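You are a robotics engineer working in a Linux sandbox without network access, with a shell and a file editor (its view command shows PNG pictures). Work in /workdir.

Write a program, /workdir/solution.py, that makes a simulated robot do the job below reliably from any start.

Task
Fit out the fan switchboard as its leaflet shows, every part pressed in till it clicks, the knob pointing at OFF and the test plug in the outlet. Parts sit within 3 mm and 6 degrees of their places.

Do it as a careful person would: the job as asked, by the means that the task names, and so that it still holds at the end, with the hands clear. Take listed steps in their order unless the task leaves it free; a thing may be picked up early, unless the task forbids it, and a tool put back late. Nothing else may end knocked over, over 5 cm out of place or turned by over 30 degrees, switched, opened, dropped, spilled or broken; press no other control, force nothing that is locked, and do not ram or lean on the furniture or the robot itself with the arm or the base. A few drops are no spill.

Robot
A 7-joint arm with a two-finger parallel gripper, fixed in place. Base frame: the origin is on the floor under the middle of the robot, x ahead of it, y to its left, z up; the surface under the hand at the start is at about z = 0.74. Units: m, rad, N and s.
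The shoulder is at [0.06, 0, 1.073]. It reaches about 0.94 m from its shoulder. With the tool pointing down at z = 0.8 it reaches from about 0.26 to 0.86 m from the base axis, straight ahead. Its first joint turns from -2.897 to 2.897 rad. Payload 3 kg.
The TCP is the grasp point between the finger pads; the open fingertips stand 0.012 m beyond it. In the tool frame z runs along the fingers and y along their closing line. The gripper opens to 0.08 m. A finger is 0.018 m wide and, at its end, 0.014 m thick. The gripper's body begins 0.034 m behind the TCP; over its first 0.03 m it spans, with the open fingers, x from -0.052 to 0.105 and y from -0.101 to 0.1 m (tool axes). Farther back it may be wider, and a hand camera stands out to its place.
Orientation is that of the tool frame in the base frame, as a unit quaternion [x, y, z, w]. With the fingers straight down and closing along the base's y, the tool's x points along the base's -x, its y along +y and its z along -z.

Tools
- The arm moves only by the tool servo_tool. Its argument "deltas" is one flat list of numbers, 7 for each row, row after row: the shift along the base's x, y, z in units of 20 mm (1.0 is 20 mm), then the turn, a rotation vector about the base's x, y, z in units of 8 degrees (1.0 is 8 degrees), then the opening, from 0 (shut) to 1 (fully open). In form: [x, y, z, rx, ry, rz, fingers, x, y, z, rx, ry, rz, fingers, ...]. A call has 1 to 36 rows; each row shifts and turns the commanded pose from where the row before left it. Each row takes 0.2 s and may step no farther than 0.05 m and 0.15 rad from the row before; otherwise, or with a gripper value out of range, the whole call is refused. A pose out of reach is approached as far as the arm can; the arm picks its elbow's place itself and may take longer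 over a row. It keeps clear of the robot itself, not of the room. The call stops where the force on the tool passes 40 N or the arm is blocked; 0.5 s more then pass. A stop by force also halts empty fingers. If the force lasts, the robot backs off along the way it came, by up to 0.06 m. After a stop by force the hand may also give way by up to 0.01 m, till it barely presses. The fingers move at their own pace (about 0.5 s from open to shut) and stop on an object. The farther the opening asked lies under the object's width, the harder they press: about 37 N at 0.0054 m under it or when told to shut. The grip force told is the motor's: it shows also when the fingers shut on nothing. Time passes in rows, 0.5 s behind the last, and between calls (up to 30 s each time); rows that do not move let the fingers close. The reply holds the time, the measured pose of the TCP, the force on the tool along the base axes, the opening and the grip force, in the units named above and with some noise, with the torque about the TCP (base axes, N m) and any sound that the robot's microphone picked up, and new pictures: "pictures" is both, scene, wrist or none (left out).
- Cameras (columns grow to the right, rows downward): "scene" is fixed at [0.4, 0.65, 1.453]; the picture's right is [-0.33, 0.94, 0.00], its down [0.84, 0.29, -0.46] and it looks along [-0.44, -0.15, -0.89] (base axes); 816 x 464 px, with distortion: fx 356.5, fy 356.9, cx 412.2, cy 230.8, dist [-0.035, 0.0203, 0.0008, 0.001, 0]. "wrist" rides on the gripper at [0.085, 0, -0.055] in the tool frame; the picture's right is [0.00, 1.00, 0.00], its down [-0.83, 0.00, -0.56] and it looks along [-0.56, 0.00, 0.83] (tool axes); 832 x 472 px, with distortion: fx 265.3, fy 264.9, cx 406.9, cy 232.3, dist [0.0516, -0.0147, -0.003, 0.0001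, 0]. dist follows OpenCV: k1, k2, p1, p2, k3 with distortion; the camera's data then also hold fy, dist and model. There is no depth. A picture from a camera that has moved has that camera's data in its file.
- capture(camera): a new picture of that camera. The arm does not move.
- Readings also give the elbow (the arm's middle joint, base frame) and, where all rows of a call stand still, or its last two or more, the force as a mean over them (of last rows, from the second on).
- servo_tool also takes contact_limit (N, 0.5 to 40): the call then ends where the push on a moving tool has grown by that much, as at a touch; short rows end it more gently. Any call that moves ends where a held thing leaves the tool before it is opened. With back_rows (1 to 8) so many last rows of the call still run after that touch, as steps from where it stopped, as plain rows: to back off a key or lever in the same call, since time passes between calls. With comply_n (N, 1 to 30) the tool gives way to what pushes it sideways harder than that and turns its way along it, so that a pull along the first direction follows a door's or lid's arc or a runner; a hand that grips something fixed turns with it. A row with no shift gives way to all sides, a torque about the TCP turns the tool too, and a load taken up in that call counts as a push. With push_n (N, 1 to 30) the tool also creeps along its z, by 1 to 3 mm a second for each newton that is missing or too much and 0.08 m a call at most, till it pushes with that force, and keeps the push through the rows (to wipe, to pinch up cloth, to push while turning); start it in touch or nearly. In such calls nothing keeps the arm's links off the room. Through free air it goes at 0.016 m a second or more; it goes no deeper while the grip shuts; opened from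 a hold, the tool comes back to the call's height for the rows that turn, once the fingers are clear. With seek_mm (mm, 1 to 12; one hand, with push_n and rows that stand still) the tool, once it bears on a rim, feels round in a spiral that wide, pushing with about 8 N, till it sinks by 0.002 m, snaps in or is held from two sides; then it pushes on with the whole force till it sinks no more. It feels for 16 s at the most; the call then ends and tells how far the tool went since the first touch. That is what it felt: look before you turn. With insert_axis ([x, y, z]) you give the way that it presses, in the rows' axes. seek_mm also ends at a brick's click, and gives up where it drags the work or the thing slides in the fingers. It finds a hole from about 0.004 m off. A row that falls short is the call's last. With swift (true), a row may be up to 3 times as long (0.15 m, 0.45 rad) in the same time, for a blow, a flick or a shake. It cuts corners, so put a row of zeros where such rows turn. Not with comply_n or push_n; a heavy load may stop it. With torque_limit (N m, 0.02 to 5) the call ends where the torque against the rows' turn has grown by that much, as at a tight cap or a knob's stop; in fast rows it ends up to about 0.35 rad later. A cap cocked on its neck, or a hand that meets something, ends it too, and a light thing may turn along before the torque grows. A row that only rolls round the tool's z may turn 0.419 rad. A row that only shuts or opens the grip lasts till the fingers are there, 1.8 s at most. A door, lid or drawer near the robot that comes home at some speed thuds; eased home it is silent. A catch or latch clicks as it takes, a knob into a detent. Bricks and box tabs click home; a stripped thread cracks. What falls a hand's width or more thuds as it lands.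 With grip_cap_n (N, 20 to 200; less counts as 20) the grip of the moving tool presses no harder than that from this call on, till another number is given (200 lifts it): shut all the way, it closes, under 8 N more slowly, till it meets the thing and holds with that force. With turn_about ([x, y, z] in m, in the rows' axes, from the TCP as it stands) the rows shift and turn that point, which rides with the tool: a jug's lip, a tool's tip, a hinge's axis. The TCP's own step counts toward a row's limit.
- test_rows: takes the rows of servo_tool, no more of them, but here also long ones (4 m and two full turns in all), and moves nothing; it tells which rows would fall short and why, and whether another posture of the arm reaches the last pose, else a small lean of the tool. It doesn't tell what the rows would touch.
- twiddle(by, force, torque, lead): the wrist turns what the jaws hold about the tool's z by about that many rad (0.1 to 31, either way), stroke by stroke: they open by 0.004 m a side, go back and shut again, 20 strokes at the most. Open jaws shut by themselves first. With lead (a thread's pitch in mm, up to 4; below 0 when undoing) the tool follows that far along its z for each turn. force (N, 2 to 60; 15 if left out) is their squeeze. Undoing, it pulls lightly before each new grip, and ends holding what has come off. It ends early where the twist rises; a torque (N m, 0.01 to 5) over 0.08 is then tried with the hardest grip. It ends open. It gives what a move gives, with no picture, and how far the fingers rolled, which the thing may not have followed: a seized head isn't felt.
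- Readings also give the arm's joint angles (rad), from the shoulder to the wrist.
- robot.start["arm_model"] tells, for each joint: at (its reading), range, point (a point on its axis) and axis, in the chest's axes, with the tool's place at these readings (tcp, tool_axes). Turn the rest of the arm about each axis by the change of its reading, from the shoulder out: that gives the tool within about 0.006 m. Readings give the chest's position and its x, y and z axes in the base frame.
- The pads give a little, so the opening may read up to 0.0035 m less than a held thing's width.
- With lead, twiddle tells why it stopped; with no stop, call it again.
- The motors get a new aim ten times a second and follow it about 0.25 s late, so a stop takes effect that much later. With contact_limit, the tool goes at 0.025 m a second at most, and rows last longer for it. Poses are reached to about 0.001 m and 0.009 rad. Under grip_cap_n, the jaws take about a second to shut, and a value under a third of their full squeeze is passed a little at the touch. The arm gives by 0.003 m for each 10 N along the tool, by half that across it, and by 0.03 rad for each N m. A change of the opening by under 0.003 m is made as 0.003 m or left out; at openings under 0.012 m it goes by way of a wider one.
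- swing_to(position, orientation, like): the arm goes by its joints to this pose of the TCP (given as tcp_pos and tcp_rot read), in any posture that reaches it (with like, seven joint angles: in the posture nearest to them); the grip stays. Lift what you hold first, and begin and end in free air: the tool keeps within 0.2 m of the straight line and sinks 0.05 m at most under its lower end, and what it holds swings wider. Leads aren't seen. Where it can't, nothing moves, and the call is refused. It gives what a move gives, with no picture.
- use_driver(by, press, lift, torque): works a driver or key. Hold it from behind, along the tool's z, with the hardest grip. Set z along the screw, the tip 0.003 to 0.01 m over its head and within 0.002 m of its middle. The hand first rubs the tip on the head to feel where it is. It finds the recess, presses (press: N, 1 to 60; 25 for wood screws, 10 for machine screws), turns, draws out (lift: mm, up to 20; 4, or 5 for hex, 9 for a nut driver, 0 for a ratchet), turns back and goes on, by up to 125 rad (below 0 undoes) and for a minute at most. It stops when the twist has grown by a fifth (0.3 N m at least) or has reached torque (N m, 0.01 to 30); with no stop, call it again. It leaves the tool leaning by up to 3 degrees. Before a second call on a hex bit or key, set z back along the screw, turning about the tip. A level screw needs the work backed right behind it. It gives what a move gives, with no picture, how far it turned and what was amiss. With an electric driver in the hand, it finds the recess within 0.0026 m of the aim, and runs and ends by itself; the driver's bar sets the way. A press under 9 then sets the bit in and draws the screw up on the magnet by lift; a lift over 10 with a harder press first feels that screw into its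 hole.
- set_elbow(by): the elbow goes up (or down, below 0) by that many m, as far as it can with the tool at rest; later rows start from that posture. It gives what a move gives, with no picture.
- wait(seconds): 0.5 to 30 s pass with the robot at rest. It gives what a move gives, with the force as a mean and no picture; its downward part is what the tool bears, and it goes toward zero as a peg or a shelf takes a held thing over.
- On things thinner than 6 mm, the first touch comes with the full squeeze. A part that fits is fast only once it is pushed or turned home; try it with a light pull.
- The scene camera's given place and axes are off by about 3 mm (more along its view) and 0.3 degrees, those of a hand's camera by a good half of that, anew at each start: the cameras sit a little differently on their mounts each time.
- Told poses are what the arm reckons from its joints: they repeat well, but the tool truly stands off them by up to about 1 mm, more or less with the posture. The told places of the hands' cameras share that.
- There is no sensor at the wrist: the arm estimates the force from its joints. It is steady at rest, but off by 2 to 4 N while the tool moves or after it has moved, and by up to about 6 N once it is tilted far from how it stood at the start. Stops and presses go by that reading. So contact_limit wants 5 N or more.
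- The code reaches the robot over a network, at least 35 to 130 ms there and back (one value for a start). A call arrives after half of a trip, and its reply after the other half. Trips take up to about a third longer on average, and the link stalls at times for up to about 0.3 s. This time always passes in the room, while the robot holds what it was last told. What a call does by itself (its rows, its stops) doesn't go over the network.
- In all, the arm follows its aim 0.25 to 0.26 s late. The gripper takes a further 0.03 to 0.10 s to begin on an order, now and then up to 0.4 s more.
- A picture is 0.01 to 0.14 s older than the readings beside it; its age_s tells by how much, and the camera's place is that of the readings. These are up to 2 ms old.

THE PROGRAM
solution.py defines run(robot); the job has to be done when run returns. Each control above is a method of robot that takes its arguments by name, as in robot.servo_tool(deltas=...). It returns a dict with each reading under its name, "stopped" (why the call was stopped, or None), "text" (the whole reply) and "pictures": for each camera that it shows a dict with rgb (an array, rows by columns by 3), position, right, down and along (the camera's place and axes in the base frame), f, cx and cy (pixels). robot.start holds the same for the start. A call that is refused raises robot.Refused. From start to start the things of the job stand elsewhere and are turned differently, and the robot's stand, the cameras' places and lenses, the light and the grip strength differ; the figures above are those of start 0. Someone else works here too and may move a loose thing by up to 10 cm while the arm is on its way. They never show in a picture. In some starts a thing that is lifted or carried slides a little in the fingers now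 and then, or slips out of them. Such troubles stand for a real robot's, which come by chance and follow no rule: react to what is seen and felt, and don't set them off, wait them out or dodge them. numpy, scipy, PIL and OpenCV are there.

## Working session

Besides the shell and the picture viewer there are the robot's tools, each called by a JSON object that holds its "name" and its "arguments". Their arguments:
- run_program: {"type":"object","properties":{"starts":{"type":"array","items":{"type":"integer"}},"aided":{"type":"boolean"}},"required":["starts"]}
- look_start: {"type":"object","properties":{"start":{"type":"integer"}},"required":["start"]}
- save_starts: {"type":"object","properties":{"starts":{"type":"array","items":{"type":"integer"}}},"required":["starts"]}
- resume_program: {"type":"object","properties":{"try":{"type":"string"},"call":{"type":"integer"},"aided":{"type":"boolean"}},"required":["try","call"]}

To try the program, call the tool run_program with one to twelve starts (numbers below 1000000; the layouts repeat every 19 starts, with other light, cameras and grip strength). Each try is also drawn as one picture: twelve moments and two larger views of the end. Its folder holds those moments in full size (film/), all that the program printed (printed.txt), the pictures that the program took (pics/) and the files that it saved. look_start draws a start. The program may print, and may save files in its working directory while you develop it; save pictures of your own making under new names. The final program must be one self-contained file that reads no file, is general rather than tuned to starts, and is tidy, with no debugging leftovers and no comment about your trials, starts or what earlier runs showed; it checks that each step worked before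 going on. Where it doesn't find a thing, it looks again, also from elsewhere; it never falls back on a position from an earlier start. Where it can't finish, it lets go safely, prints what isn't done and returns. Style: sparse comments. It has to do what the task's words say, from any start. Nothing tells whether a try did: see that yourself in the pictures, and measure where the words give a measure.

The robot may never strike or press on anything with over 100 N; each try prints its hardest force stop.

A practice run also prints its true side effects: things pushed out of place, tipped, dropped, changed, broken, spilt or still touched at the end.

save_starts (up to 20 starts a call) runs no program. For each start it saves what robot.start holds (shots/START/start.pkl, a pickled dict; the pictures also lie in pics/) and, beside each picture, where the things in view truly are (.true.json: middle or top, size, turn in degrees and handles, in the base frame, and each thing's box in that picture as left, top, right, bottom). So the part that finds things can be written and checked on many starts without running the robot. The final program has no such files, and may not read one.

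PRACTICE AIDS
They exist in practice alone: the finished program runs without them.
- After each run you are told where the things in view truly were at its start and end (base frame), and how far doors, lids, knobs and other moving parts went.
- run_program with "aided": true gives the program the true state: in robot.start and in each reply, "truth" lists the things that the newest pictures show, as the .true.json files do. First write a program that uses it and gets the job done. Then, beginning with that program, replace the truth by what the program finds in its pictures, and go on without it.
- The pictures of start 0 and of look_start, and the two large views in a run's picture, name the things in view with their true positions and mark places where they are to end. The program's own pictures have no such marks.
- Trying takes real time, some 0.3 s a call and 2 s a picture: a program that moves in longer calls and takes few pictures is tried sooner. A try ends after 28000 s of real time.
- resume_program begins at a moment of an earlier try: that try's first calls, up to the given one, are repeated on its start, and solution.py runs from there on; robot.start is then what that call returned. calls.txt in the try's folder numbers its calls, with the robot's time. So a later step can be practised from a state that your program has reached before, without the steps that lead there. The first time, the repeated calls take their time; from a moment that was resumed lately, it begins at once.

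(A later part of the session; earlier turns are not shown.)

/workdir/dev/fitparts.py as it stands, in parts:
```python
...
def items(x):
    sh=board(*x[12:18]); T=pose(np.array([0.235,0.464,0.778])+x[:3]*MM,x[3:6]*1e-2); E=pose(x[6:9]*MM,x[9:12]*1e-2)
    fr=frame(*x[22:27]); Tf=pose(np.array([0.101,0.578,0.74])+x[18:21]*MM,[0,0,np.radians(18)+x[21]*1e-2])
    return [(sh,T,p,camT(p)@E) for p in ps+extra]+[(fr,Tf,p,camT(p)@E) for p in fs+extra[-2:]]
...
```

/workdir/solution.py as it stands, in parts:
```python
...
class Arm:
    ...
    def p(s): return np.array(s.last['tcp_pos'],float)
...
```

View /workdir/v/a.png

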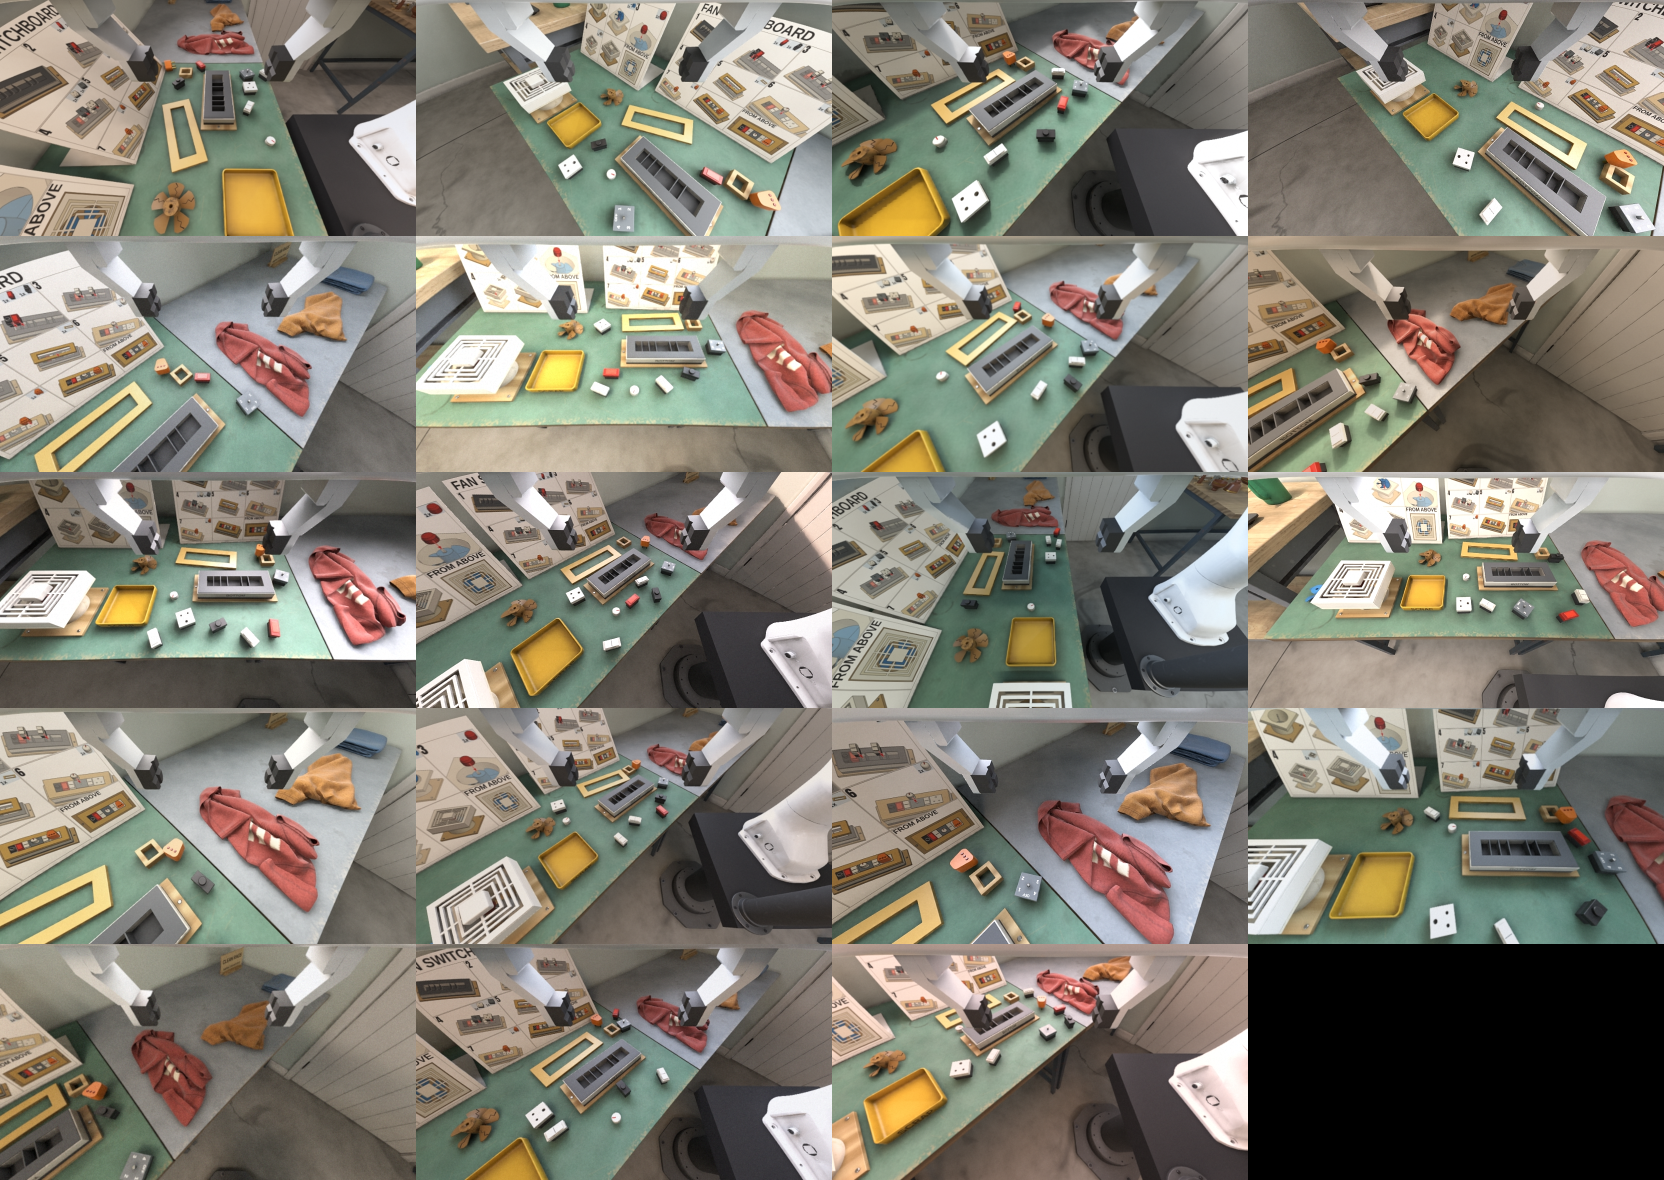

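```bash
cd /workdir; mkdir -p src; cat > src/a_base.py <<'EOF'
"""Fits out the fan switchboard: modules, cover frame, speed knob and test plug."""
from dataclasses import dataclass, field
from functools import cached_property
from itertools import product

import cv2
import numpy as np
from numpy.linalg import inv, norm
from scipy.spatial.transform import Rotation

MM = 1e-3
DEG = np.pi / 180
X, Y, Z = np.eye(3)
TABLE = 0.74
DOWN = np.diag([-1.0, 1.0, -1.0, 1.0])


class Trouble(Exception):
    """A step that cannot be finished."""


# ---------------------------------------------------------------- poses

def pose(shift=(0, 0, 0), turn=(0, 0, 0)):
    shift, turn = np.broadcast_arrays(np.asarray(shift, float), np.asarray(turn, float))
    out = np.zeros(shift.shape[:-1] + (4, 4))
    out[..., :3, :3] = Rotation.from_rotvec(np.array(turn)).as_matrix()
    out[..., :3, 3] = shift
    out[..., 3, 3] = 1
    return out


def apply(frame, points):
    return points @ frame[:3, :3].T + frame[:3, 3]


def unit(vectors):
    return vectors / np.maximum(norm(vectors, axis=-1, keepdims=True), 1e-12)


def turn_between(start, end):
    return Rotation.from_matrix(end[:3, :3] @ start[:3, :3].T).as_rotvec()


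def nudged(frame, shift=(0, 0, 0), turn=(0, 0, 0)):
    """The frame shifted, and turned about its own origin, along the base's axes."""
    out = pose(turn=turn) @ frame
    out[..., :3, 3] = frame[..., :3, 3] + shift
    return out


def at_height(frame, height):
    return nudged(frame, Z * (height - frame[2, 3]))


def swing(start, end):
    """The shortest turn that takes one unit vector to another."""
    axis = np.cross(start, end)
    return unit(axis) * np.arctan2(norm(axis), start @ end)


def hand_pose(place, heading, pitch=0.0):
    """Fingers down and the camera facing the heading; a pitch below 0 looks more steeply."""
    return pose(place, Z * heading) @ pose(turn=-Y * pitch) @ DOWN


EOF
cat > src/d_arm.py <<'EOF'
# ---------------------------------------------------------------- arm

def heading_and_lean(tool):
    """The heading is unwound so that turning between two of them stays in the wrist's range."""
    lean = swing(-Z, tool[:3, 2])
    ahead = pose(turn=-lean)[:3, :3] @ -tool[:3, 0]
    middle = np.arctan2(tool[1, 3], tool[0, 3]) + 45 * DEG
    heading = middle + (np.arctan2(ahead[1], ahead[0]) - middle + np.pi) % (2 * np.pi) - np.pi
    return heading, pose(turn=-Z * heading)[:3, :3] @ lean


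def way_between(start, end, step, twist):
    (h0, l0), (h1, l1) = heading_and_lean(start), heading_and_lean(end)
    turn = turn_between(start, end)
    shift = end[:3, 3] - start[:3, 3]
    direct = norm(turn) < 0.3
    angle = norm(turn) if direct else abs(h1 - h0) + norm(l1 - l0)
    count = int(max(1, np.ceil(norm(shift) / step), np.ceil(angle / twist)))
    shares = np.arange(1, count + 1) / count
    if direct:
        return [nudged(start, shift * s, turn * s) for s in shares]
    return [pose(start[:3, 3] + shift * s, Z * (h0 + (h1 - h0) * s))
            @ pose(turn=l0 + (l1 - l0) * s) @ DOWN for s in shares]


class Arm:
    def __init__(self, robot):
        self.robot = robot
        self.state = robot.start
        self.aim = self.tool
        self.gap = self.opening
        self.clicks = 0
        self.model = {k: np.array(v) for k, v in robot.start["arm_model"].items()}
        self.chest = pose(robot.start["chest position"])
        self.chest[:3, :3] = np.array(robot.start["chest axes"]).T

    @property
    def tool(self):
        return pose(self.state["tcp_pos"], Rotation.from_quat(self.state["tcp_rot"]).as_rotvec())

    @property
    def opening(self):
        return self.state["opening"]

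    @property
    def force(self):
        return np.array(self.state["ft_force"])

    def follow(self, way, **options):
        """Runs through the poses and tells whether it got to the last."""
        for first in range(0, len(way), 36):
            rows, begin = [], self.aim
            for frame in way[first:first + 36]:
                rows += [*(frame[:3, 3] - self.aim[:3, 3]) / 0.02,
                         *turn_between(self.aim, frame) / (8 * DEG), min(self.gap / 0.08, 1)]
                self.aim = frame
            self.state = self.robot.servo_tool(deltas=[float(v) for v in rows], **options)
            self.clicks += any(line.startswith("heard") and ("snap" in line or "click" in line)
                               for line in self.state["text"].splitlines())
            if self.state["stopped"]:
                self.aim = self.tool
                return False
        return True

    def move(self, goal, step=0.035, twist=0.14, rest=0, **options):
        return self.follow(way_between(self.aim, goal, step, twist) + [goal] * rest, **options)

    def set_gap(self, gap):
        self.gap = gap
        self.follow([self.aim])


EOF
cat src/a_base.py src/d_arm.py > solution.py; cat >> solution.py <<'EOF'
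import pickle
np.set_printoptions(precision=3,suppress=True,linewidth=150)
CAM=np.array([0.085,0,-0.055])
def shot(a,name):
    r=a.robot.capture(camera='wrist'); p=dict(r['pictures']['wrist']); p.update(tool=a.tool,truth=r.get('truth'),opening=a.opening,q=a.state['joint angles'])
    pickle.dump(p,open(name+'.pkl','wb')); return p
def camgo(a,c,h,pitch):
    T=hand_pose(c,h,pitch*DEG); T=nudged(T,-T[:3,:3]@CAM)
    ok=a.move(T,rest=1)
    if not ok or norm(a.tool[:3,3]-T[:3,3])>0.003: print('short',a.state['text'])
def run(robot):
    a=Arm(robot); p=a.tool[:3,3]; az=np.arctan2(p[1],p[0])
    a.move(hand_pose([*(p[:2]*0.5/norm(p[:2])),1.05],az,-30*DEG),rest=1)
    t=shot(a,'s0')['truth']+robot.start['truth']
    tray=[x for x in t if 'tray' in x['name'] and 'yaw' in x]
    if not tray:
        a.move(hand_pose([0.5*np.cos(az+.5),0.5*np.sin(az+.5),1.05],az+.5,-30*DEG),rest=1); tray=[x for x in shot(a,'s0b')['truth'] if 'tray' in x['name']]
    y=tray[0]['yaw']*DEG
    if abs(y+135*DEG)<0.01 or True: B=pose([*tray[0]['centre'][:2],0.78],Z*y)@pose([0.32,0.07,0])
    print(B[:3,3],y/DEG, a.state['joint angles'])
    for k,(c,h,pt) in enumerate([((0,-0.04,0.23),90,-28),((-0.2,-0.06,0.19),25,-12),((-0.12,-0.17,0.18),75,-10),((0.14,-0.17,0.18),110,-10),((0.2,0.02,0.18),180,-12),((0.06,0.13,0.19),235,-12)]):
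        camgo(a,apply(B,np.array(c)),y+h*DEG,pt); shot(a,f's{k+1}'); print(a.state['joint angles'],a.state["joints allow a turn about the tool's z of"] if "joints allow a turn about the tool's z of" in a.state else '')
    t=[x for x in shot(a,'s7')['truth']+robot.start['truth'] if 'plug' in x['name']][0]
    c=np.array(t['centre'])
    for k,h in enumerate([180,110,40]):
        T=hand_pose([*c[:2],0.85],y+h*DEG); yb=apply(inv(B),c)[1]
        T=nudged(T,-B[:3,1]*max(0,yb-0.12)); a.move(T,rest=1); shot(a,f'plug{k}')
EOF
```

```text
(no output)
```

{"name": "run_program", "arguments": {"starts": [1,2], "aided": true}}

```text
start 1: the program ran to its end; ended at 26 s after 21 calls; force stops 0; side effects: none; picture: runs/009_start1/film.png
truly, at the start (base frame, m): black fuse module middle [0.543, -0.028, 0.758], turned -163.0 degrees; red lamp module middle [0.455, -0.335, 0.755], turned -34.0 degrees; white switch module middle [0.281, -0.217, 0.756], turned 87.0 degrees; grey regulator module middle [0.366, -0.108, 0.759], turned -3.0 degrees; white switch module middle [0.253, -0.279, 0.756], turned 123.0 degrees; white outlet module middle [0.478, 0.041, 0.754], turned -139.0 degrees; cover frame middle [0.63, -0.219, 0.745], turned -108.0 degrees; speed knob middle [0.459, -0.071, 0.749], turned 158.0 degrees; orange test plug middle [0.403, -0.43, 0.761], turned -4.0 degrees; yellow scrap tray middle [0.622, 0.064, 0.752], turned -135.0 degrees; cracked impeller middle [0.751, -0.054, 0.756], turned -135.0 degrees
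truly, at the end (base frame, m): black fuse module middle [0.543, -0.028, 0.758], turned -163.0 degrees; red lamp module middle [0.455, -0.335, 0.755], turned -34.0 degrees; white switch module middle [0.281, -0.217, 0.756], turned 87.0 degrees; grey regulator module middle [0.366, -0.108, 0.759], turned -3.0 degrees; white switch module middle [0.253, -0.279, 0.756], turned 123.0 degrees; white outlet module middle [0.478, 0.041, 0.754], turned -139.0 degrees; cover frame middle [0.63, -0.219, 0.745], turned -108.0 degrees; speed knob middle [0.459, -0.071, 0.749], turned 158.0 degrees; orange test plug middle [0.403, -0.43, 0.761], turned -4.0 degrees; red t-shirt middle [0.18, -0.474, 0.757], its own corners (two of the hem, then the upper outer ends) [[0.206, -0.583, 0.757], [0.267, -0.439, 0.753], [0.093, -0.312, 0.761], [0.06, -0.408, 0.784]], the middle of its top edge [0.119, -0.469, 0.741], 36% lying open; switchboard leaflet middle [0.712, -0.445, 0.873], turned -136.0 degrees
[ 0.445 -0.212  0.78 ] -135.0 [-0.274, 0.033, -0.002, 2.04, -0.014, 1.593, -0.019]
[-0.41, 0.192, -0.145, 2.194, 0.141, 1.243, 0.148] [1.92, -3.84]
[-0.197, 0.066, -0.04, 2.501, 0.389, 0.588, 1.36] [0.698, -4.887]
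[-0.185, -0.063, -0.026, 2.663, 0.204, 0.67, 0.67] [1.396, -4.189]
[-0.452, -0.257, -0.319, 2.857, -0.208, 0.703, -0.148] [2.269, -4.014]
[-0.391, 0.037, -0.372, 2.578, -0.368, 0.564, -1.234] [3.316, -2.269]
[-0.346, 0.122, -0.22, 2.473, -0.318, 0.424, -2.026] [4.189, -1.571]

start 2: the program ran to its end; ended at 27 s after 21 calls; force stops 0; side effects: none; picture: runs/009_start2/film.png
truly, at the start (base frame, m): black fuse module middle [0.134, 0.399, 0.758], turned 179.0 degrees; red lamp module middle [0.232, 0.351, 0.755], turned -108.0 degrees; white switch module middle [0.085, 0.508, 0.756], turned -138.0 degrees; grey regulator module middle [0.299, 0.292, 0.759], turned -104.0 degrees; white switch module middle [0.373, 0.356, 0.756], turned -4.0 degrees; white outlet module middle [0.002, 0.535, 0.754], turned -139.0 degrees; cover frame middle [0.292, 0.614, 0.745], turned -43.0 degrees; speed knob middle [0.123, 0.652, 0.749], turned -43.0 degrees; orange test plug middle [0.447, 0.532, 0.761], turned -43.0 degrees; yellow scrap tray middle [-0.028, 0.658, 0.752], turned -45.0 degrees
truly, at the end (base frame, m): white switch module middle [0.085, 0.508, 0.756], turned -138.0 degrees; grey regulator module middle [0.299, 0.292, 0.759], turned -104.0 degrees; white switch module middle [0.373, 0.356, 0.756], turned -4.0 degrees; white outlet module middle [0.002, 0.535, 0.754], turned -139.0 degrees; cover frame middle [0.292, 0.614, 0.745], turned -43.0 degrees; speed knob middle [0.123, 0.652, 0.749], turned -43.0 degrees; orange test plug middle [0.447, 0.532, 0.761], turned -43.0 degrees; switchboard leaflet middle [0.474, 0.734, 0.873], turned -49.0 degrees; red t-shirt middle [0.509, 0.215, 0.757], its own corners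 (two of the hem, then the upper outer ends) [[0.619, 0.241, 0.757], [0.474, 0.302, 0.753], [0.348, 0.128, 0.761], [0.444, 0.095, 0.784]], the middle of its top edge [0.504, 0.154, 0.741], 36% lying open; cracked impeller middle [0.09, 0.787, 0.756], turned -45.0 degrees
[0.248 0.481 0.78 ] -45.0 [1.248, 0.192, 0.281, 1.841, 0.01, 1.634, 0.124]
[1.077, 0.384, 0.065, 1.909, 0.143, 1.312, 0.29] [1.92, -4.712]
[1.346, 0.281, 0.066, 2.201, 0.311, 0.642, 1.513] [0.698, -5.934]
[1.274, 0.164, 0.169, 2.367, 0.168, 0.726, 0.785] [1.222, -4.538]
[1.028, -0.066, 0.009, 2.658, -0.021, 0.723, -0.079] [2.094, -3.491]
[1.04, 0.182, -0.054, 2.363, -0.319, 0.665, -1.112] [3.316, -2.618]
[1.007, 0.298, 0.133, 2.199, -0.403, 0.562, -1.85] [4.887, -1.92]
```

```bash
cd /workdir; ls; ls src dev runs runs/009_start1 runs/009_start1/pics | head -120
```

```text
dev
pics
runs
shots
solution.py
src
start0
v
dev:
E0.npy
base.py
base2.py
core0.py
fitboard.py
fitparts.py
fitparts2.py
show.py
tools.py

runs:
002_start0
003_start0
004_start0
005_start0
006_start0
007_start0
008_start0
009_start1
009_start2

runs/009_start1:
calls.txt
film
film.png
pics
plug0.pkl
plug1.pkl
plug2.pkl
printed.txt
s0.pkl
s1.pkl
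s2.pkl
s3.pkl
s4.pkl
s5.pkl
s6.pkl
s7.pkl
solution.py

runs/009_start1/pics:
000_scene.json
000_scene.png
000_wrist.json
000_wrist.png
002_wrist.json
002_wrist.png
004_wrist.json
004_wrist.png
007_wrist.json
007_wrist.png
009_wrist.json
009_wrist.png
011_wrist.json
011_wrist.png
014_wrist.json
014_wrist.png
016_wrist.json
016_wrist.png
017_wrist.json
017_wrist.png
020_wrist.json
020_wrist.png
022_wrist.json
022_wrist.png
025_wrist.json
025_wrist.png

src:
a_base.py
d_arm.py
```

```bash
cd /workdir; cat solution.py; cat dev/tools.py
```

```text
"""Fits out the fan switchboard: modules, cover frame, speed knob and test plug."""
from dataclasses import dataclass, field
from functools import cached_property
from itertools import product

import cv2
import numpy as np
from numpy.linalg import inv, norm
from scipy.spatial.transform import Rotation

MM = 1e-3
DEG = np.pi / 180
X, Y, Z = np.eye(3)
TABLE = 0.74
DOWN = np.diag([-1.0, 1.0, -1.0, 1.0])


class Trouble(Exception):
    """A step that cannot be finished."""


# ---------------------------------------------------------------- poses

def pose(shift=(0, 0, 0), turn=(0, 0, 0)):
    shift, turn = np.broadcast_arrays(np.asarray(shift, float), np.asarray(turn, float))
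    out = np.zeros(shift.shape[:-1] + (4, 4))
    out[..., :3, :3] = Rotation.from_rotvec(np.array(turn)).as_matrix()
    out[..., :3, 3] = shift
    out[..., 3, 3] = 1
    return out


def apply(frame, points):
    return points @ frame[:3, :3].T + frame[:3, 3]


def unit(vectors):
    return vectors / np.maximum(norm(vectors, axis=-1, keepdims=True), 1e-12)


def turn_between(start, end):
    return Rotation.from_matrix(end[:3, :3] @ start[:3, :3].T).as_rotvec()


def nudged(frame, shift=(0, 0, 0), turn=(0, 0, 0)):
    """The frame shifted, and turned about its own origin, along the base's axes."""
    out = pose(turn=turn) @ frame
    out[..., :3, 3] = frame[..., :3, 3] + shift
    return out


def at_height(frame, height):
    return nudged(frame, Z * (height - frame[2, 3]))


def swing(start, end):
    """The shortest turn that takes one unit vector to another."""
    axis = np.cross(start, end)
    return unit(axis) * np.arctan2(norm(axis), start @ end)


def hand_pose(place, heading, pitch=0.0):
    """Fingers down and the camera facing the heading; a pitch below 0 looks more steeply."""
    return pose(place, Z * heading) @ pose(turn=-Y * pitch) @ DOWN


# ---------------------------------------------------------------- arm

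def heading_and_lean(tool):
    """The heading is unwound so that turning between two of them stays in the wrist's range."""
    lean = swing(-Z, tool[:3, 2])
    ahead = pose(turn=-lean)[:3, :3] @ -tool[:3, 0]
    middle = np.arctan2(tool[1, 3], tool[0, 3]) + 45 * DEG
    heading = middle + (np.arctan2(ahead[1], ahead[0]) - middle + np.pi) % (2 * np.pi) - np.pi
    return heading, pose(turn=-Z * heading)[:3, :3] @ lean


def way_between(start, end, step, twist):
    (h0, l0), (h1, l1) = heading_and_lean(start), heading_and_lean(end)
    turn = turn_between(start, end)
    shift = end[:3, 3] - start[:3, 3]
    direct = norm(turn) < 0.3
    angle = norm(turn) if direct else abs(h1 - h0) + norm(l1 - l0)
    count = int(max(1, np.ceil(norm(shift) / step), np.ceil(angle / twist)))
    shares = np.arange(1, count + 1) / count
    if direct:
        return [nudged(start, shift * s, turn * s) for s in shares]
    return [pose(start[:3, 3] + shift * s, Z * (h0 + (h1 - h0) * s))
            @ pose(turn=l0 + (l1 - l0) * s) @ DOWN for s in shares]


class Arm:
    def __init__(self, robot):
        self.robot = robot
        self.state = robot.start
        self.aim = self.tool
        self.gap = self.opening
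        self.clicks = 0
        self.model = {k: np.array(v) for k, v in robot.start["arm_model"].items()}
        self.chest = pose(robot.start["chest position"])
        self.chest[:3, :3] = np.array(robot.start["chest axes"]).T

    @property
    def tool(self):
        return pose(self.state["tcp_pos"], Rotation.from_quat(self.state["tcp_rot"]).as_rotvec())

    @property
    def opening(self):
        return self.state["opening"]

    @property
    def force(self):
        return np.array(self.state["ft_force"])

    def follow(self, way, **options):
        """Runs through the poses and tells whether it got to the last."""
        for first in range(0, len(way), 36):
            rows, begin = [], self.aim
            for frame in way[first:first + 36]:
                rows += [*(frame[:3, 3] - self.aim[:3, 3]) / 0.02,
                         *turn_between(self.aim, frame) / (8 * DEG), min(self.gap / 0.08, 1)]
                self.aim = frame
            self.state = self.robot.servo_tool(deltas=[float(v) for v in rows], **options)
            self.clicks += any(line.startswith("heard") and ("snap" in line or "click" in line)
                               for line in self.state["text"].splitlines())
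            if self.state["stopped"]:
                self.aim = self.tool
                return False
        return True

    def move(self, goal, step=0.035, twist=0.14, rest=0, **options):
        return self.follow(way_between(self.aim, goal, step, twist) + [goal] * rest, **options)

    def set_gap(self, gap):
        self.gap = gap
        self.follow([self.aim])


import pickle
np.set_printoptions(precision=3,suppress=True,linewidth=150)
CAM=np.array([0.085,0,-0.055])
def shot(a,name):
    r=a.robot.capture(camera='wrist'); p=dict(r['pictures']['wrist']); p.update(tool=a.tool,truth=r.get('truth'),opening=a.opening,q=a.state['joint angles'])
    pickle.dump(p,open(name+'.pkl','wb')); return p
def camgo(a,c,h,pitch):
    T=hand_pose(c,h,pitch*DEG); T=nudged(T,-T[:3,:3]@CAM)
    ok=a.move(T,rest=1)
    if not ok or norm(a.tool[:3,3]-T[:3,3])>0.003: print('short',a.state['text'])
def run(robot):
    a=Arm(robot); p=a.tool[:3,3]; az=np.arctan2(p[1],p[0])
    a.move(hand_pose([*(p[:2]*0.5/norm(p[:2])),1.05],az,-30*DEG),rest=1)
    t=shot(a,'s0')['truth']+robot.start['truth']
    tray=[x for x in t if 'tray' in x['name'] and 'yaw' in x]
    if not tray:
        a.move(hand_pose([0.5*np.cos(az+.5),0.5*np.sin(az+.5),1.05],az+.5,-30*DEG),rest=1); tray=[x for x in shot(a,'s0b')['truth'] if 'tray' in x['name']]
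    y=tray[0]['yaw']*DEG
    if abs(y+135*DEG)<0.01 or True: B=pose([*tray[0]['centre'][:2],0.78],Z*y)@pose([0.32,0.07,0])
    print(B[:3,3],y/DEG, a.state['joint angles'])
    for k,(c,h,pt) in enumerate([((0,-0.04,0.23),90,-28),((-0.2,-0.06,0.19),25,-12),((-0.12,-0.17,0.18),75,-10),((0.14,-0.17,0.18),110,-10),((0.2,0.02,0.18),180,-12),((0.06,0.13,0.19),235,-12)]):
        camgo(a,apply(B,np.array(c)),y+h*DEG,pt); shot(a,f's{k+1}'); print(a.state['joint angles'],a.state["joints allow a turn about the tool's z of"] if "joints allow a turn about the tool's z of" in a.state else '')
    t=[x for x in shot(a,'s7')['truth']+robot.start['truth'] if 'plug' in x['name']][0]
    c=np.array(t['centre'])
    for k,h in enumerate([180,110,40]):
        T=hand_pose([*c[:2],0.85],y+h*DEG); yb=apply(inv(B),c)[1]
        T=nudged(T,-B[:3,1]*max(0,yb-0.12)); a.move(T,rest=1); shot(a,f'plug{k}')
import numpy as np, cv2, pickle
from scipy.spatial.transform import Rotation as Rot
def load(f): return pickle.load(open(f,'rb'))
def camT(p):
    T=np.eye(4); M=np.column_stack([p['right'],p['down'],p['along']]); u,_,vt=np.linalg.svd(M); T[:3,:3]=u@vt; T[:3,3]=p['position']; return T
def proj(p,P,T=None):
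    T=camT(p) if T is None else T
    q=(P-T[:3,3])@T[:3,:3]; x=q[...,0]/q[...,2]; y=q[...,1]/q[...,2]
    k1,k2,p1,p2,k3=p['dist']; r2=x*x+y*y; g=1+r2*(k1+r2*(k2+r2*k3))
    return np.stack([p['f']*(x*g+2*p1*x*y+p2*(r2+2*x*x))+p['cx'],p['fy']*(y*g+p1*(r2+2*y*y)+2*p2*x*y)+p['cy']],-1)
def rect(p,c,z,w,h,res,yaw=0):
    xs=(np.arange(int(w/res))+.5)*res-w/2; ys=h/2-(np.arange(int(h/res))+.5)*res
    X,Y=np.meshgrid(xs,ys); cs,sn=np.cos(yaw),np.sin(yaw)
    P=np.stack([c[0]+cs*X-sn*Y,c[1]+sn*X+cs*Y,np.full_like(X,z)],-1)
    uv=proj(p,P).astype(np.float32)
    return cv2.remap(p['rgb'],uv[...,0],uv[...,1],cv2.INTER_CUBIC)
```

```bash
cd /workdir; cat dev/core0.py; cat dev/fitboard.py; cat dev/show.py
```

```text
import numpy as np, cv2, pickle
from scipy.spatial.transform import Rotation as Rot
from tools import *
MM=1e-3
def pose(p=(0,0,0),rv=(0,0,0)):
    T=np.eye(4); T[:3,:3]=Rot.from_rotvec(rv).as_matrix(); T[:3,3]=p; return T
def ap(T,P): return P@T[:3,:3].T+T[:3,3]
def rectp(w,h,x=0,y=0): return np.array([[w,h],[-w,h],[-w,-h],[w,-h]])/2+[x,y]
def circ(d,x=0,y=0,n=24):
    a=np.arange(n)*2*np.pi/n; return np.c_[np.cos(a),np.sin(a)]*d/2+[x,y]
class Shape:
    def __init__(s,step=2.03): s.solids=[]; s.rows=[]; s.step=step; s.tags=[]
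    def edge(s,a,b,n1,n2,sil=0,tag=''):
        a=np.array(a,float);b=np.array(b,float); L=np.linalg.norm(b-a); m=min(1.0,L/3); k=max(1,int((L-2*m)/s.step+.5))
        for t in (m+(L-2*m)*(np.arange(k)+.5)/k)/L:
            s.rows.append(np.r_[(a+(b-a)*t)*MM,(b-a)/L,n1,n2,sil]); s.tags.append(tag)
    def ring(s,poly,z,tag='',n=(0,0,1)):
        for a,b in zip(poly,np.roll(poly,-1,0)): s.edge([*a,z],[*b,z],n,n,tag=tag)
    def prism(s,poly,z0,z1,smooth=False,tag='',top=True,bottom=True,sides=True):
        d=np.roll(poly,-1,0)-poly; n=np.c_[d[:,1],-d[:,0],0*d[:,0]]; n/=np.linalg.norm(n,axis=1)[:,None]
        s.solids.append((np.vstack([n,[0,0,1],[0,0,-1]]),np.r_[(n[:,:2]*poly).sum(1),z1,-z0]*MM))
        for i,(a,b) in enumerate(zip(poly,np.roll(poly,-1,0))):
            if top: s.edge([*a,z1],[*b,z1],n[i],[0,0,1],tag=tag+'t')
            if bottom: s.edge([*a,z0],[*b,z0],n[i],[0,0,-1],tag=tag+'b')
            if sides: s.edge([*a,z0],[*a,z1],n[i],n[i-1],int(smooth),tag=tag+'s')
    def done(s):
        r=np.array(s.rows); s.P,s.t,s.n1,s.n2,s.sil=r[:,:3],r[:,3:6],r[:,6:9],r[:,9:12],r[:,12]>0; return s
    def hidden(s,P,eye):
        out=np.zeros(len(P),bool); D=eye-P
        for n,o in s.solids:
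            g=P@n.T-o+1e-4; r=D@n.T
            with np.errstate(divide='ignore',invalid='ignore'): t=-g/r
            lo=np.where(r<0,t,0).max(1); hi=np.where(r>0,t,1).min(1)
            out|=np.maximum(lo,0)<np.minimum(hi,1)
        return out
    def visible(s,eye):
        D=eye-s.P; D/=np.linalg.norm(D,axis=1)[:,None]
        a=(D*s.n1).sum(1); b=(D*s.n2).sum(1)
        ok=np.where(s.sil,a*b<0,(a>0)|(b>0))
        return ok&~s.hidden(s.P,eye)
def prep(p):
    if 'F' not in p: p['F']=cv2.GaussianBlur(np.log(p['rgb'].astype(np.float32)+40)*100,(0,0),0.5)
    return p['F']
def measure(p,uv,n,R):
    F=prep(p); s=np.arange(-R-1,R+1.01,0.25); t=np.c_[-n[:,1],n[:,0]]
    prof=0
    for k in (-1.3,0,1.3):
        q=(uv[:,None]+k*t[:,None]+s[None,:,None]*n[:,None]).astype(np.float32)
        prof=prof+cv2.remap(F,q[...,0],q[...,1],cv2.INTER_CUBIC,borderMode=cv2.BORDER_REPLICATE)/3
    g=np.linalg.norm(prof[:,4:]-prof[:,:-4],axis=2); s=s[2:-2]
    pk=(g[:,1:-1]>=g[:,:-2])&(g[:,1:-1]>g[:,2:])
    sc=np.where(pk,np.sqrt(g[:,1:-1])*np.exp(-.5*(s[1:-1]/(0.6*R))**2),0); j=sc.argmax(1)+1; i=np.arange(len(j))
    a,b,c=g[i,j-1],g[i,j],g[i,j+1]
    off=s[j]+0.25*np.clip(0.5*(a-c)/np.minimum(a-2*b+c,-1e-6),-.5,.5)
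    return off,np.where(sc.max(1)>0,b,0)
def fingermask(p,uv):
    return (uv[:,0]>5)&(uv[:,0]<826)&(uv[:,1]>5)&(uv[:,1]<466)&~((uv[:,1]>300)&(np.abs(uv[:,0]-407)>100))
def bundle(items,x0,prior,Rs=(4,3,2,1.5,1.2,1.2,1.2),verbose=True,mask=fingermask):
    """items(x) -> list of (shape,T,pic,camT)"""
    x=np.array(x0,float); x0=x.copy(); prior=np.array(prior,float)
    for R in Rs:
        obs=[]
        for sh,T,p,C in items(x):
            eye=ap(np.linalg.inv(T),C[:3,3]); idx=np.nonzero(sh.visible(eye))[0]
            uv=proj(p,ap(T,sh.P[idx]),C); d=proj(p,ap(T,sh.P[idx]+sh.t[idx]*1e-4),C)-uv
            ok=mask(p,uv); idx,uv,d=idx[ok],uv[ok],d[ok]
            n=np.c_[-d[:,1],d[:,0]]/np.linalg.norm(d,axis=1)[:,None]
            if len(idx)==0: obs.append((idx,uv,n,np.zeros(0))); continue
            off,g=measure(p,uv,n,R)
            obs.append((idx,uv+off[:,None]*n,n,np.clip((g-2)/10,0,1)))
        def res(x): return np.concatenate([((proj(p,ap(T,sh.P[o[0]]),C)-o[1])*o[2]).sum(1) for (sh,T,p,C),o in zip(items(x),obs)])
        w0=np.concatenate([o[3] for o in obs]); r=res(x); J=np.column_stack([(res(x+e*1e-4)-r)/1e-4 for e in np.eye(len(x))])
        dx=np.zeros(len(x))
        for _ in range(6):
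            w=w0/(1+((r+J@dx)/(0.3*R))**2)
            H=(J.T*w)@J+np.diag(1/prior**2)
            dx=-np.linalg.solve(H,(J.T*w)@r+(x-x0)/prior**2)
        x+=dx
    r=res(x)
    if verbose: print('n',len(r),'med',np.median(np.abs(r[w0>.5])).round(3),'frac',np.mean((w0>.3)&(np.abs(r)<.6)).round(2))
    return x,obs
def draw(sh,T,p,C,z=4,pad=12,mask=fingermask):
    eye=ap(np.linalg.inv(T),C[:3,3]); uv=proj(p,ap(T,sh.P[sh.visible(eye)]),C); uv=uv[mask(p,uv)]
    lo=np.maximum(uv.min(0).astype(int)-pad,0); hi=uv.max(0).astype(int)+pad
    im=cv2.resize(p['rgb'][lo[1]:hi[1],lo[0]:hi[0],::-1],None,fx=z,fy=z,interpolation=cv2.INTER_CUBIC)
    for u in (uv-lo+.5)*z-.5: cv2.circle(im,(int(u[0]*16),int(u[1]*16)),16,(255,0,255),-1,cv2.LINE_AA,4)
    return im[::-1,::-1]
def tile(ims,cols):
    h=max(i.shape[0] for i in ims); w=max(i.shape[1] for i in ims); rows=-(-len(ims)//cols)
    o=np.zeros((rows*h,cols*w,3),np.uint8)
    for k,i in enumerate(ims): o[k//cols*h:k//cols*h+i.shape[0],k%cols*w:k%cols*w+i.shape[1]]=i
    return o
from core0 import *
np.set_printoptions(precision=2,suppress=True,linewidth=150)
ps=[load(f'../runs/003_start0/board{k}.pkl') for k in range(11)]
def board(pitch,div,bw,L,W,bl):
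    s=Shape(2.53)
    s.ring(rectp(L,W),0,'outer')
    up=[0,0,1]
    for k in (-3,-2,-1,1,2):
        for e in (-1,1): s.edge([k*pitch+e*div/2,-18,0],[k*pitch+e*div/2,18,0],up,up,tag='div')
    s.ring(rectp(bl,bw),0,'inner')
    return s.done()
def items(x):
    sh=board(*x[12:18]); T=pose(np.array([0.235,0.464,0.777])+x[:3]*MM,x[3:6]*1e-2); E=pose(x[6:9]*MM,x[9:12]*1e-2)
    return [(sh,T,p,camT(p)@E) for p in ps]
x0=np.r_[np.zeros(12),23.5,2,41.5,235,95,186]
x,obs=bundle(items,x0,[10]*18)
print(x)
it=items(x)
cv2.imwrite('../v/a.png',tile([draw(*it[k],z=3) for k in (0,4,5,7)],2))
np.save('E0.npy',x[6:12])
for (sh,T,p,C),o in zip(it,obs):
    r=((proj(p,ap(T,sh.P[o[0]]),C)-o[1])*o[2]).sum(1); tg=np.array(sh.tags)[o[0]]
    print({t:round(float(np.median(np.abs(r[tg==t]))),2) for t in set(tg)})
import sys,pickle,cv2,numpy as np,glob
# show.py run cols zoom x0 x1 y0 y1 names...   (crop in rotated picture)
run=glob.glob(f'/workdir/runs/{sys.argv[1]}*')[-1]; cols=int(sys.argv[2]); z=float(sys.argv[3]); x0,x1,y0,y1=map(int,sys.argv[4:8])
ims=[]
for n in sys.argv[8:]:
    im=pickle.load(open(f'{run}/{n}.pkl','rb'))['rgb'][::-1,::-1,::-1] if not n[0].isdigit() else cv2.imread(f'{run}/pics/{n}_wrist.png')[::-1,::-1]
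    im=cv2.resize(im[y0:y1,x0:x1],None,fx=z,fy=z,interpolation=cv2.INTER_CUBIC); cv2.putText(im,n,(4,16),0,.6,(255,255,0),2); ims.append(im)
while len(ims)%cols: ims.append(ims[0]*0)
cv2.imwrite('/workdir/v/a.png',np.vstack([np.hstack(ims[i:i+cols]) for i in range(0,len(ims),cols)]))
```

```bash
cd /workdir; python3 dev/show.py 009_start1 2 1 0 832 0 472 s0 s1 s2 s3 s4 s5 s6 plug0; cat runs/009_start1/printed.txt
```

```text
[ 0.445 -0.212  0.78 ] -135.0 [-0.274, 0.033, -0.002, 2.04, -0.014, 1.593, -0.019]
[-0.41, 0.192, -0.145, 2.194, 0.141, 1.243, 0.148] [1.92, -3.84]
[-0.197, 0.066, -0.04, 2.501, 0.389, 0.588, 1.36] [0.698, -4.887]
[-0.185, -0.063, -0.026, 2.663, 0.204, 0.67, 0.67] [1.396, -4.189]
[-0.452, -0.257, -0.319, 2.857, -0.208, 0.703, -0.148] [2.269, -4.014]
[-0.391, 0.037, -0.372, 2.578, -0.368, 0.564, -1.234] [3.316, -2.269]
[-0.346, 0.122, -0.22, 2.473, -0.318, 0.424, -2.026] [4.189, -1.571]
```

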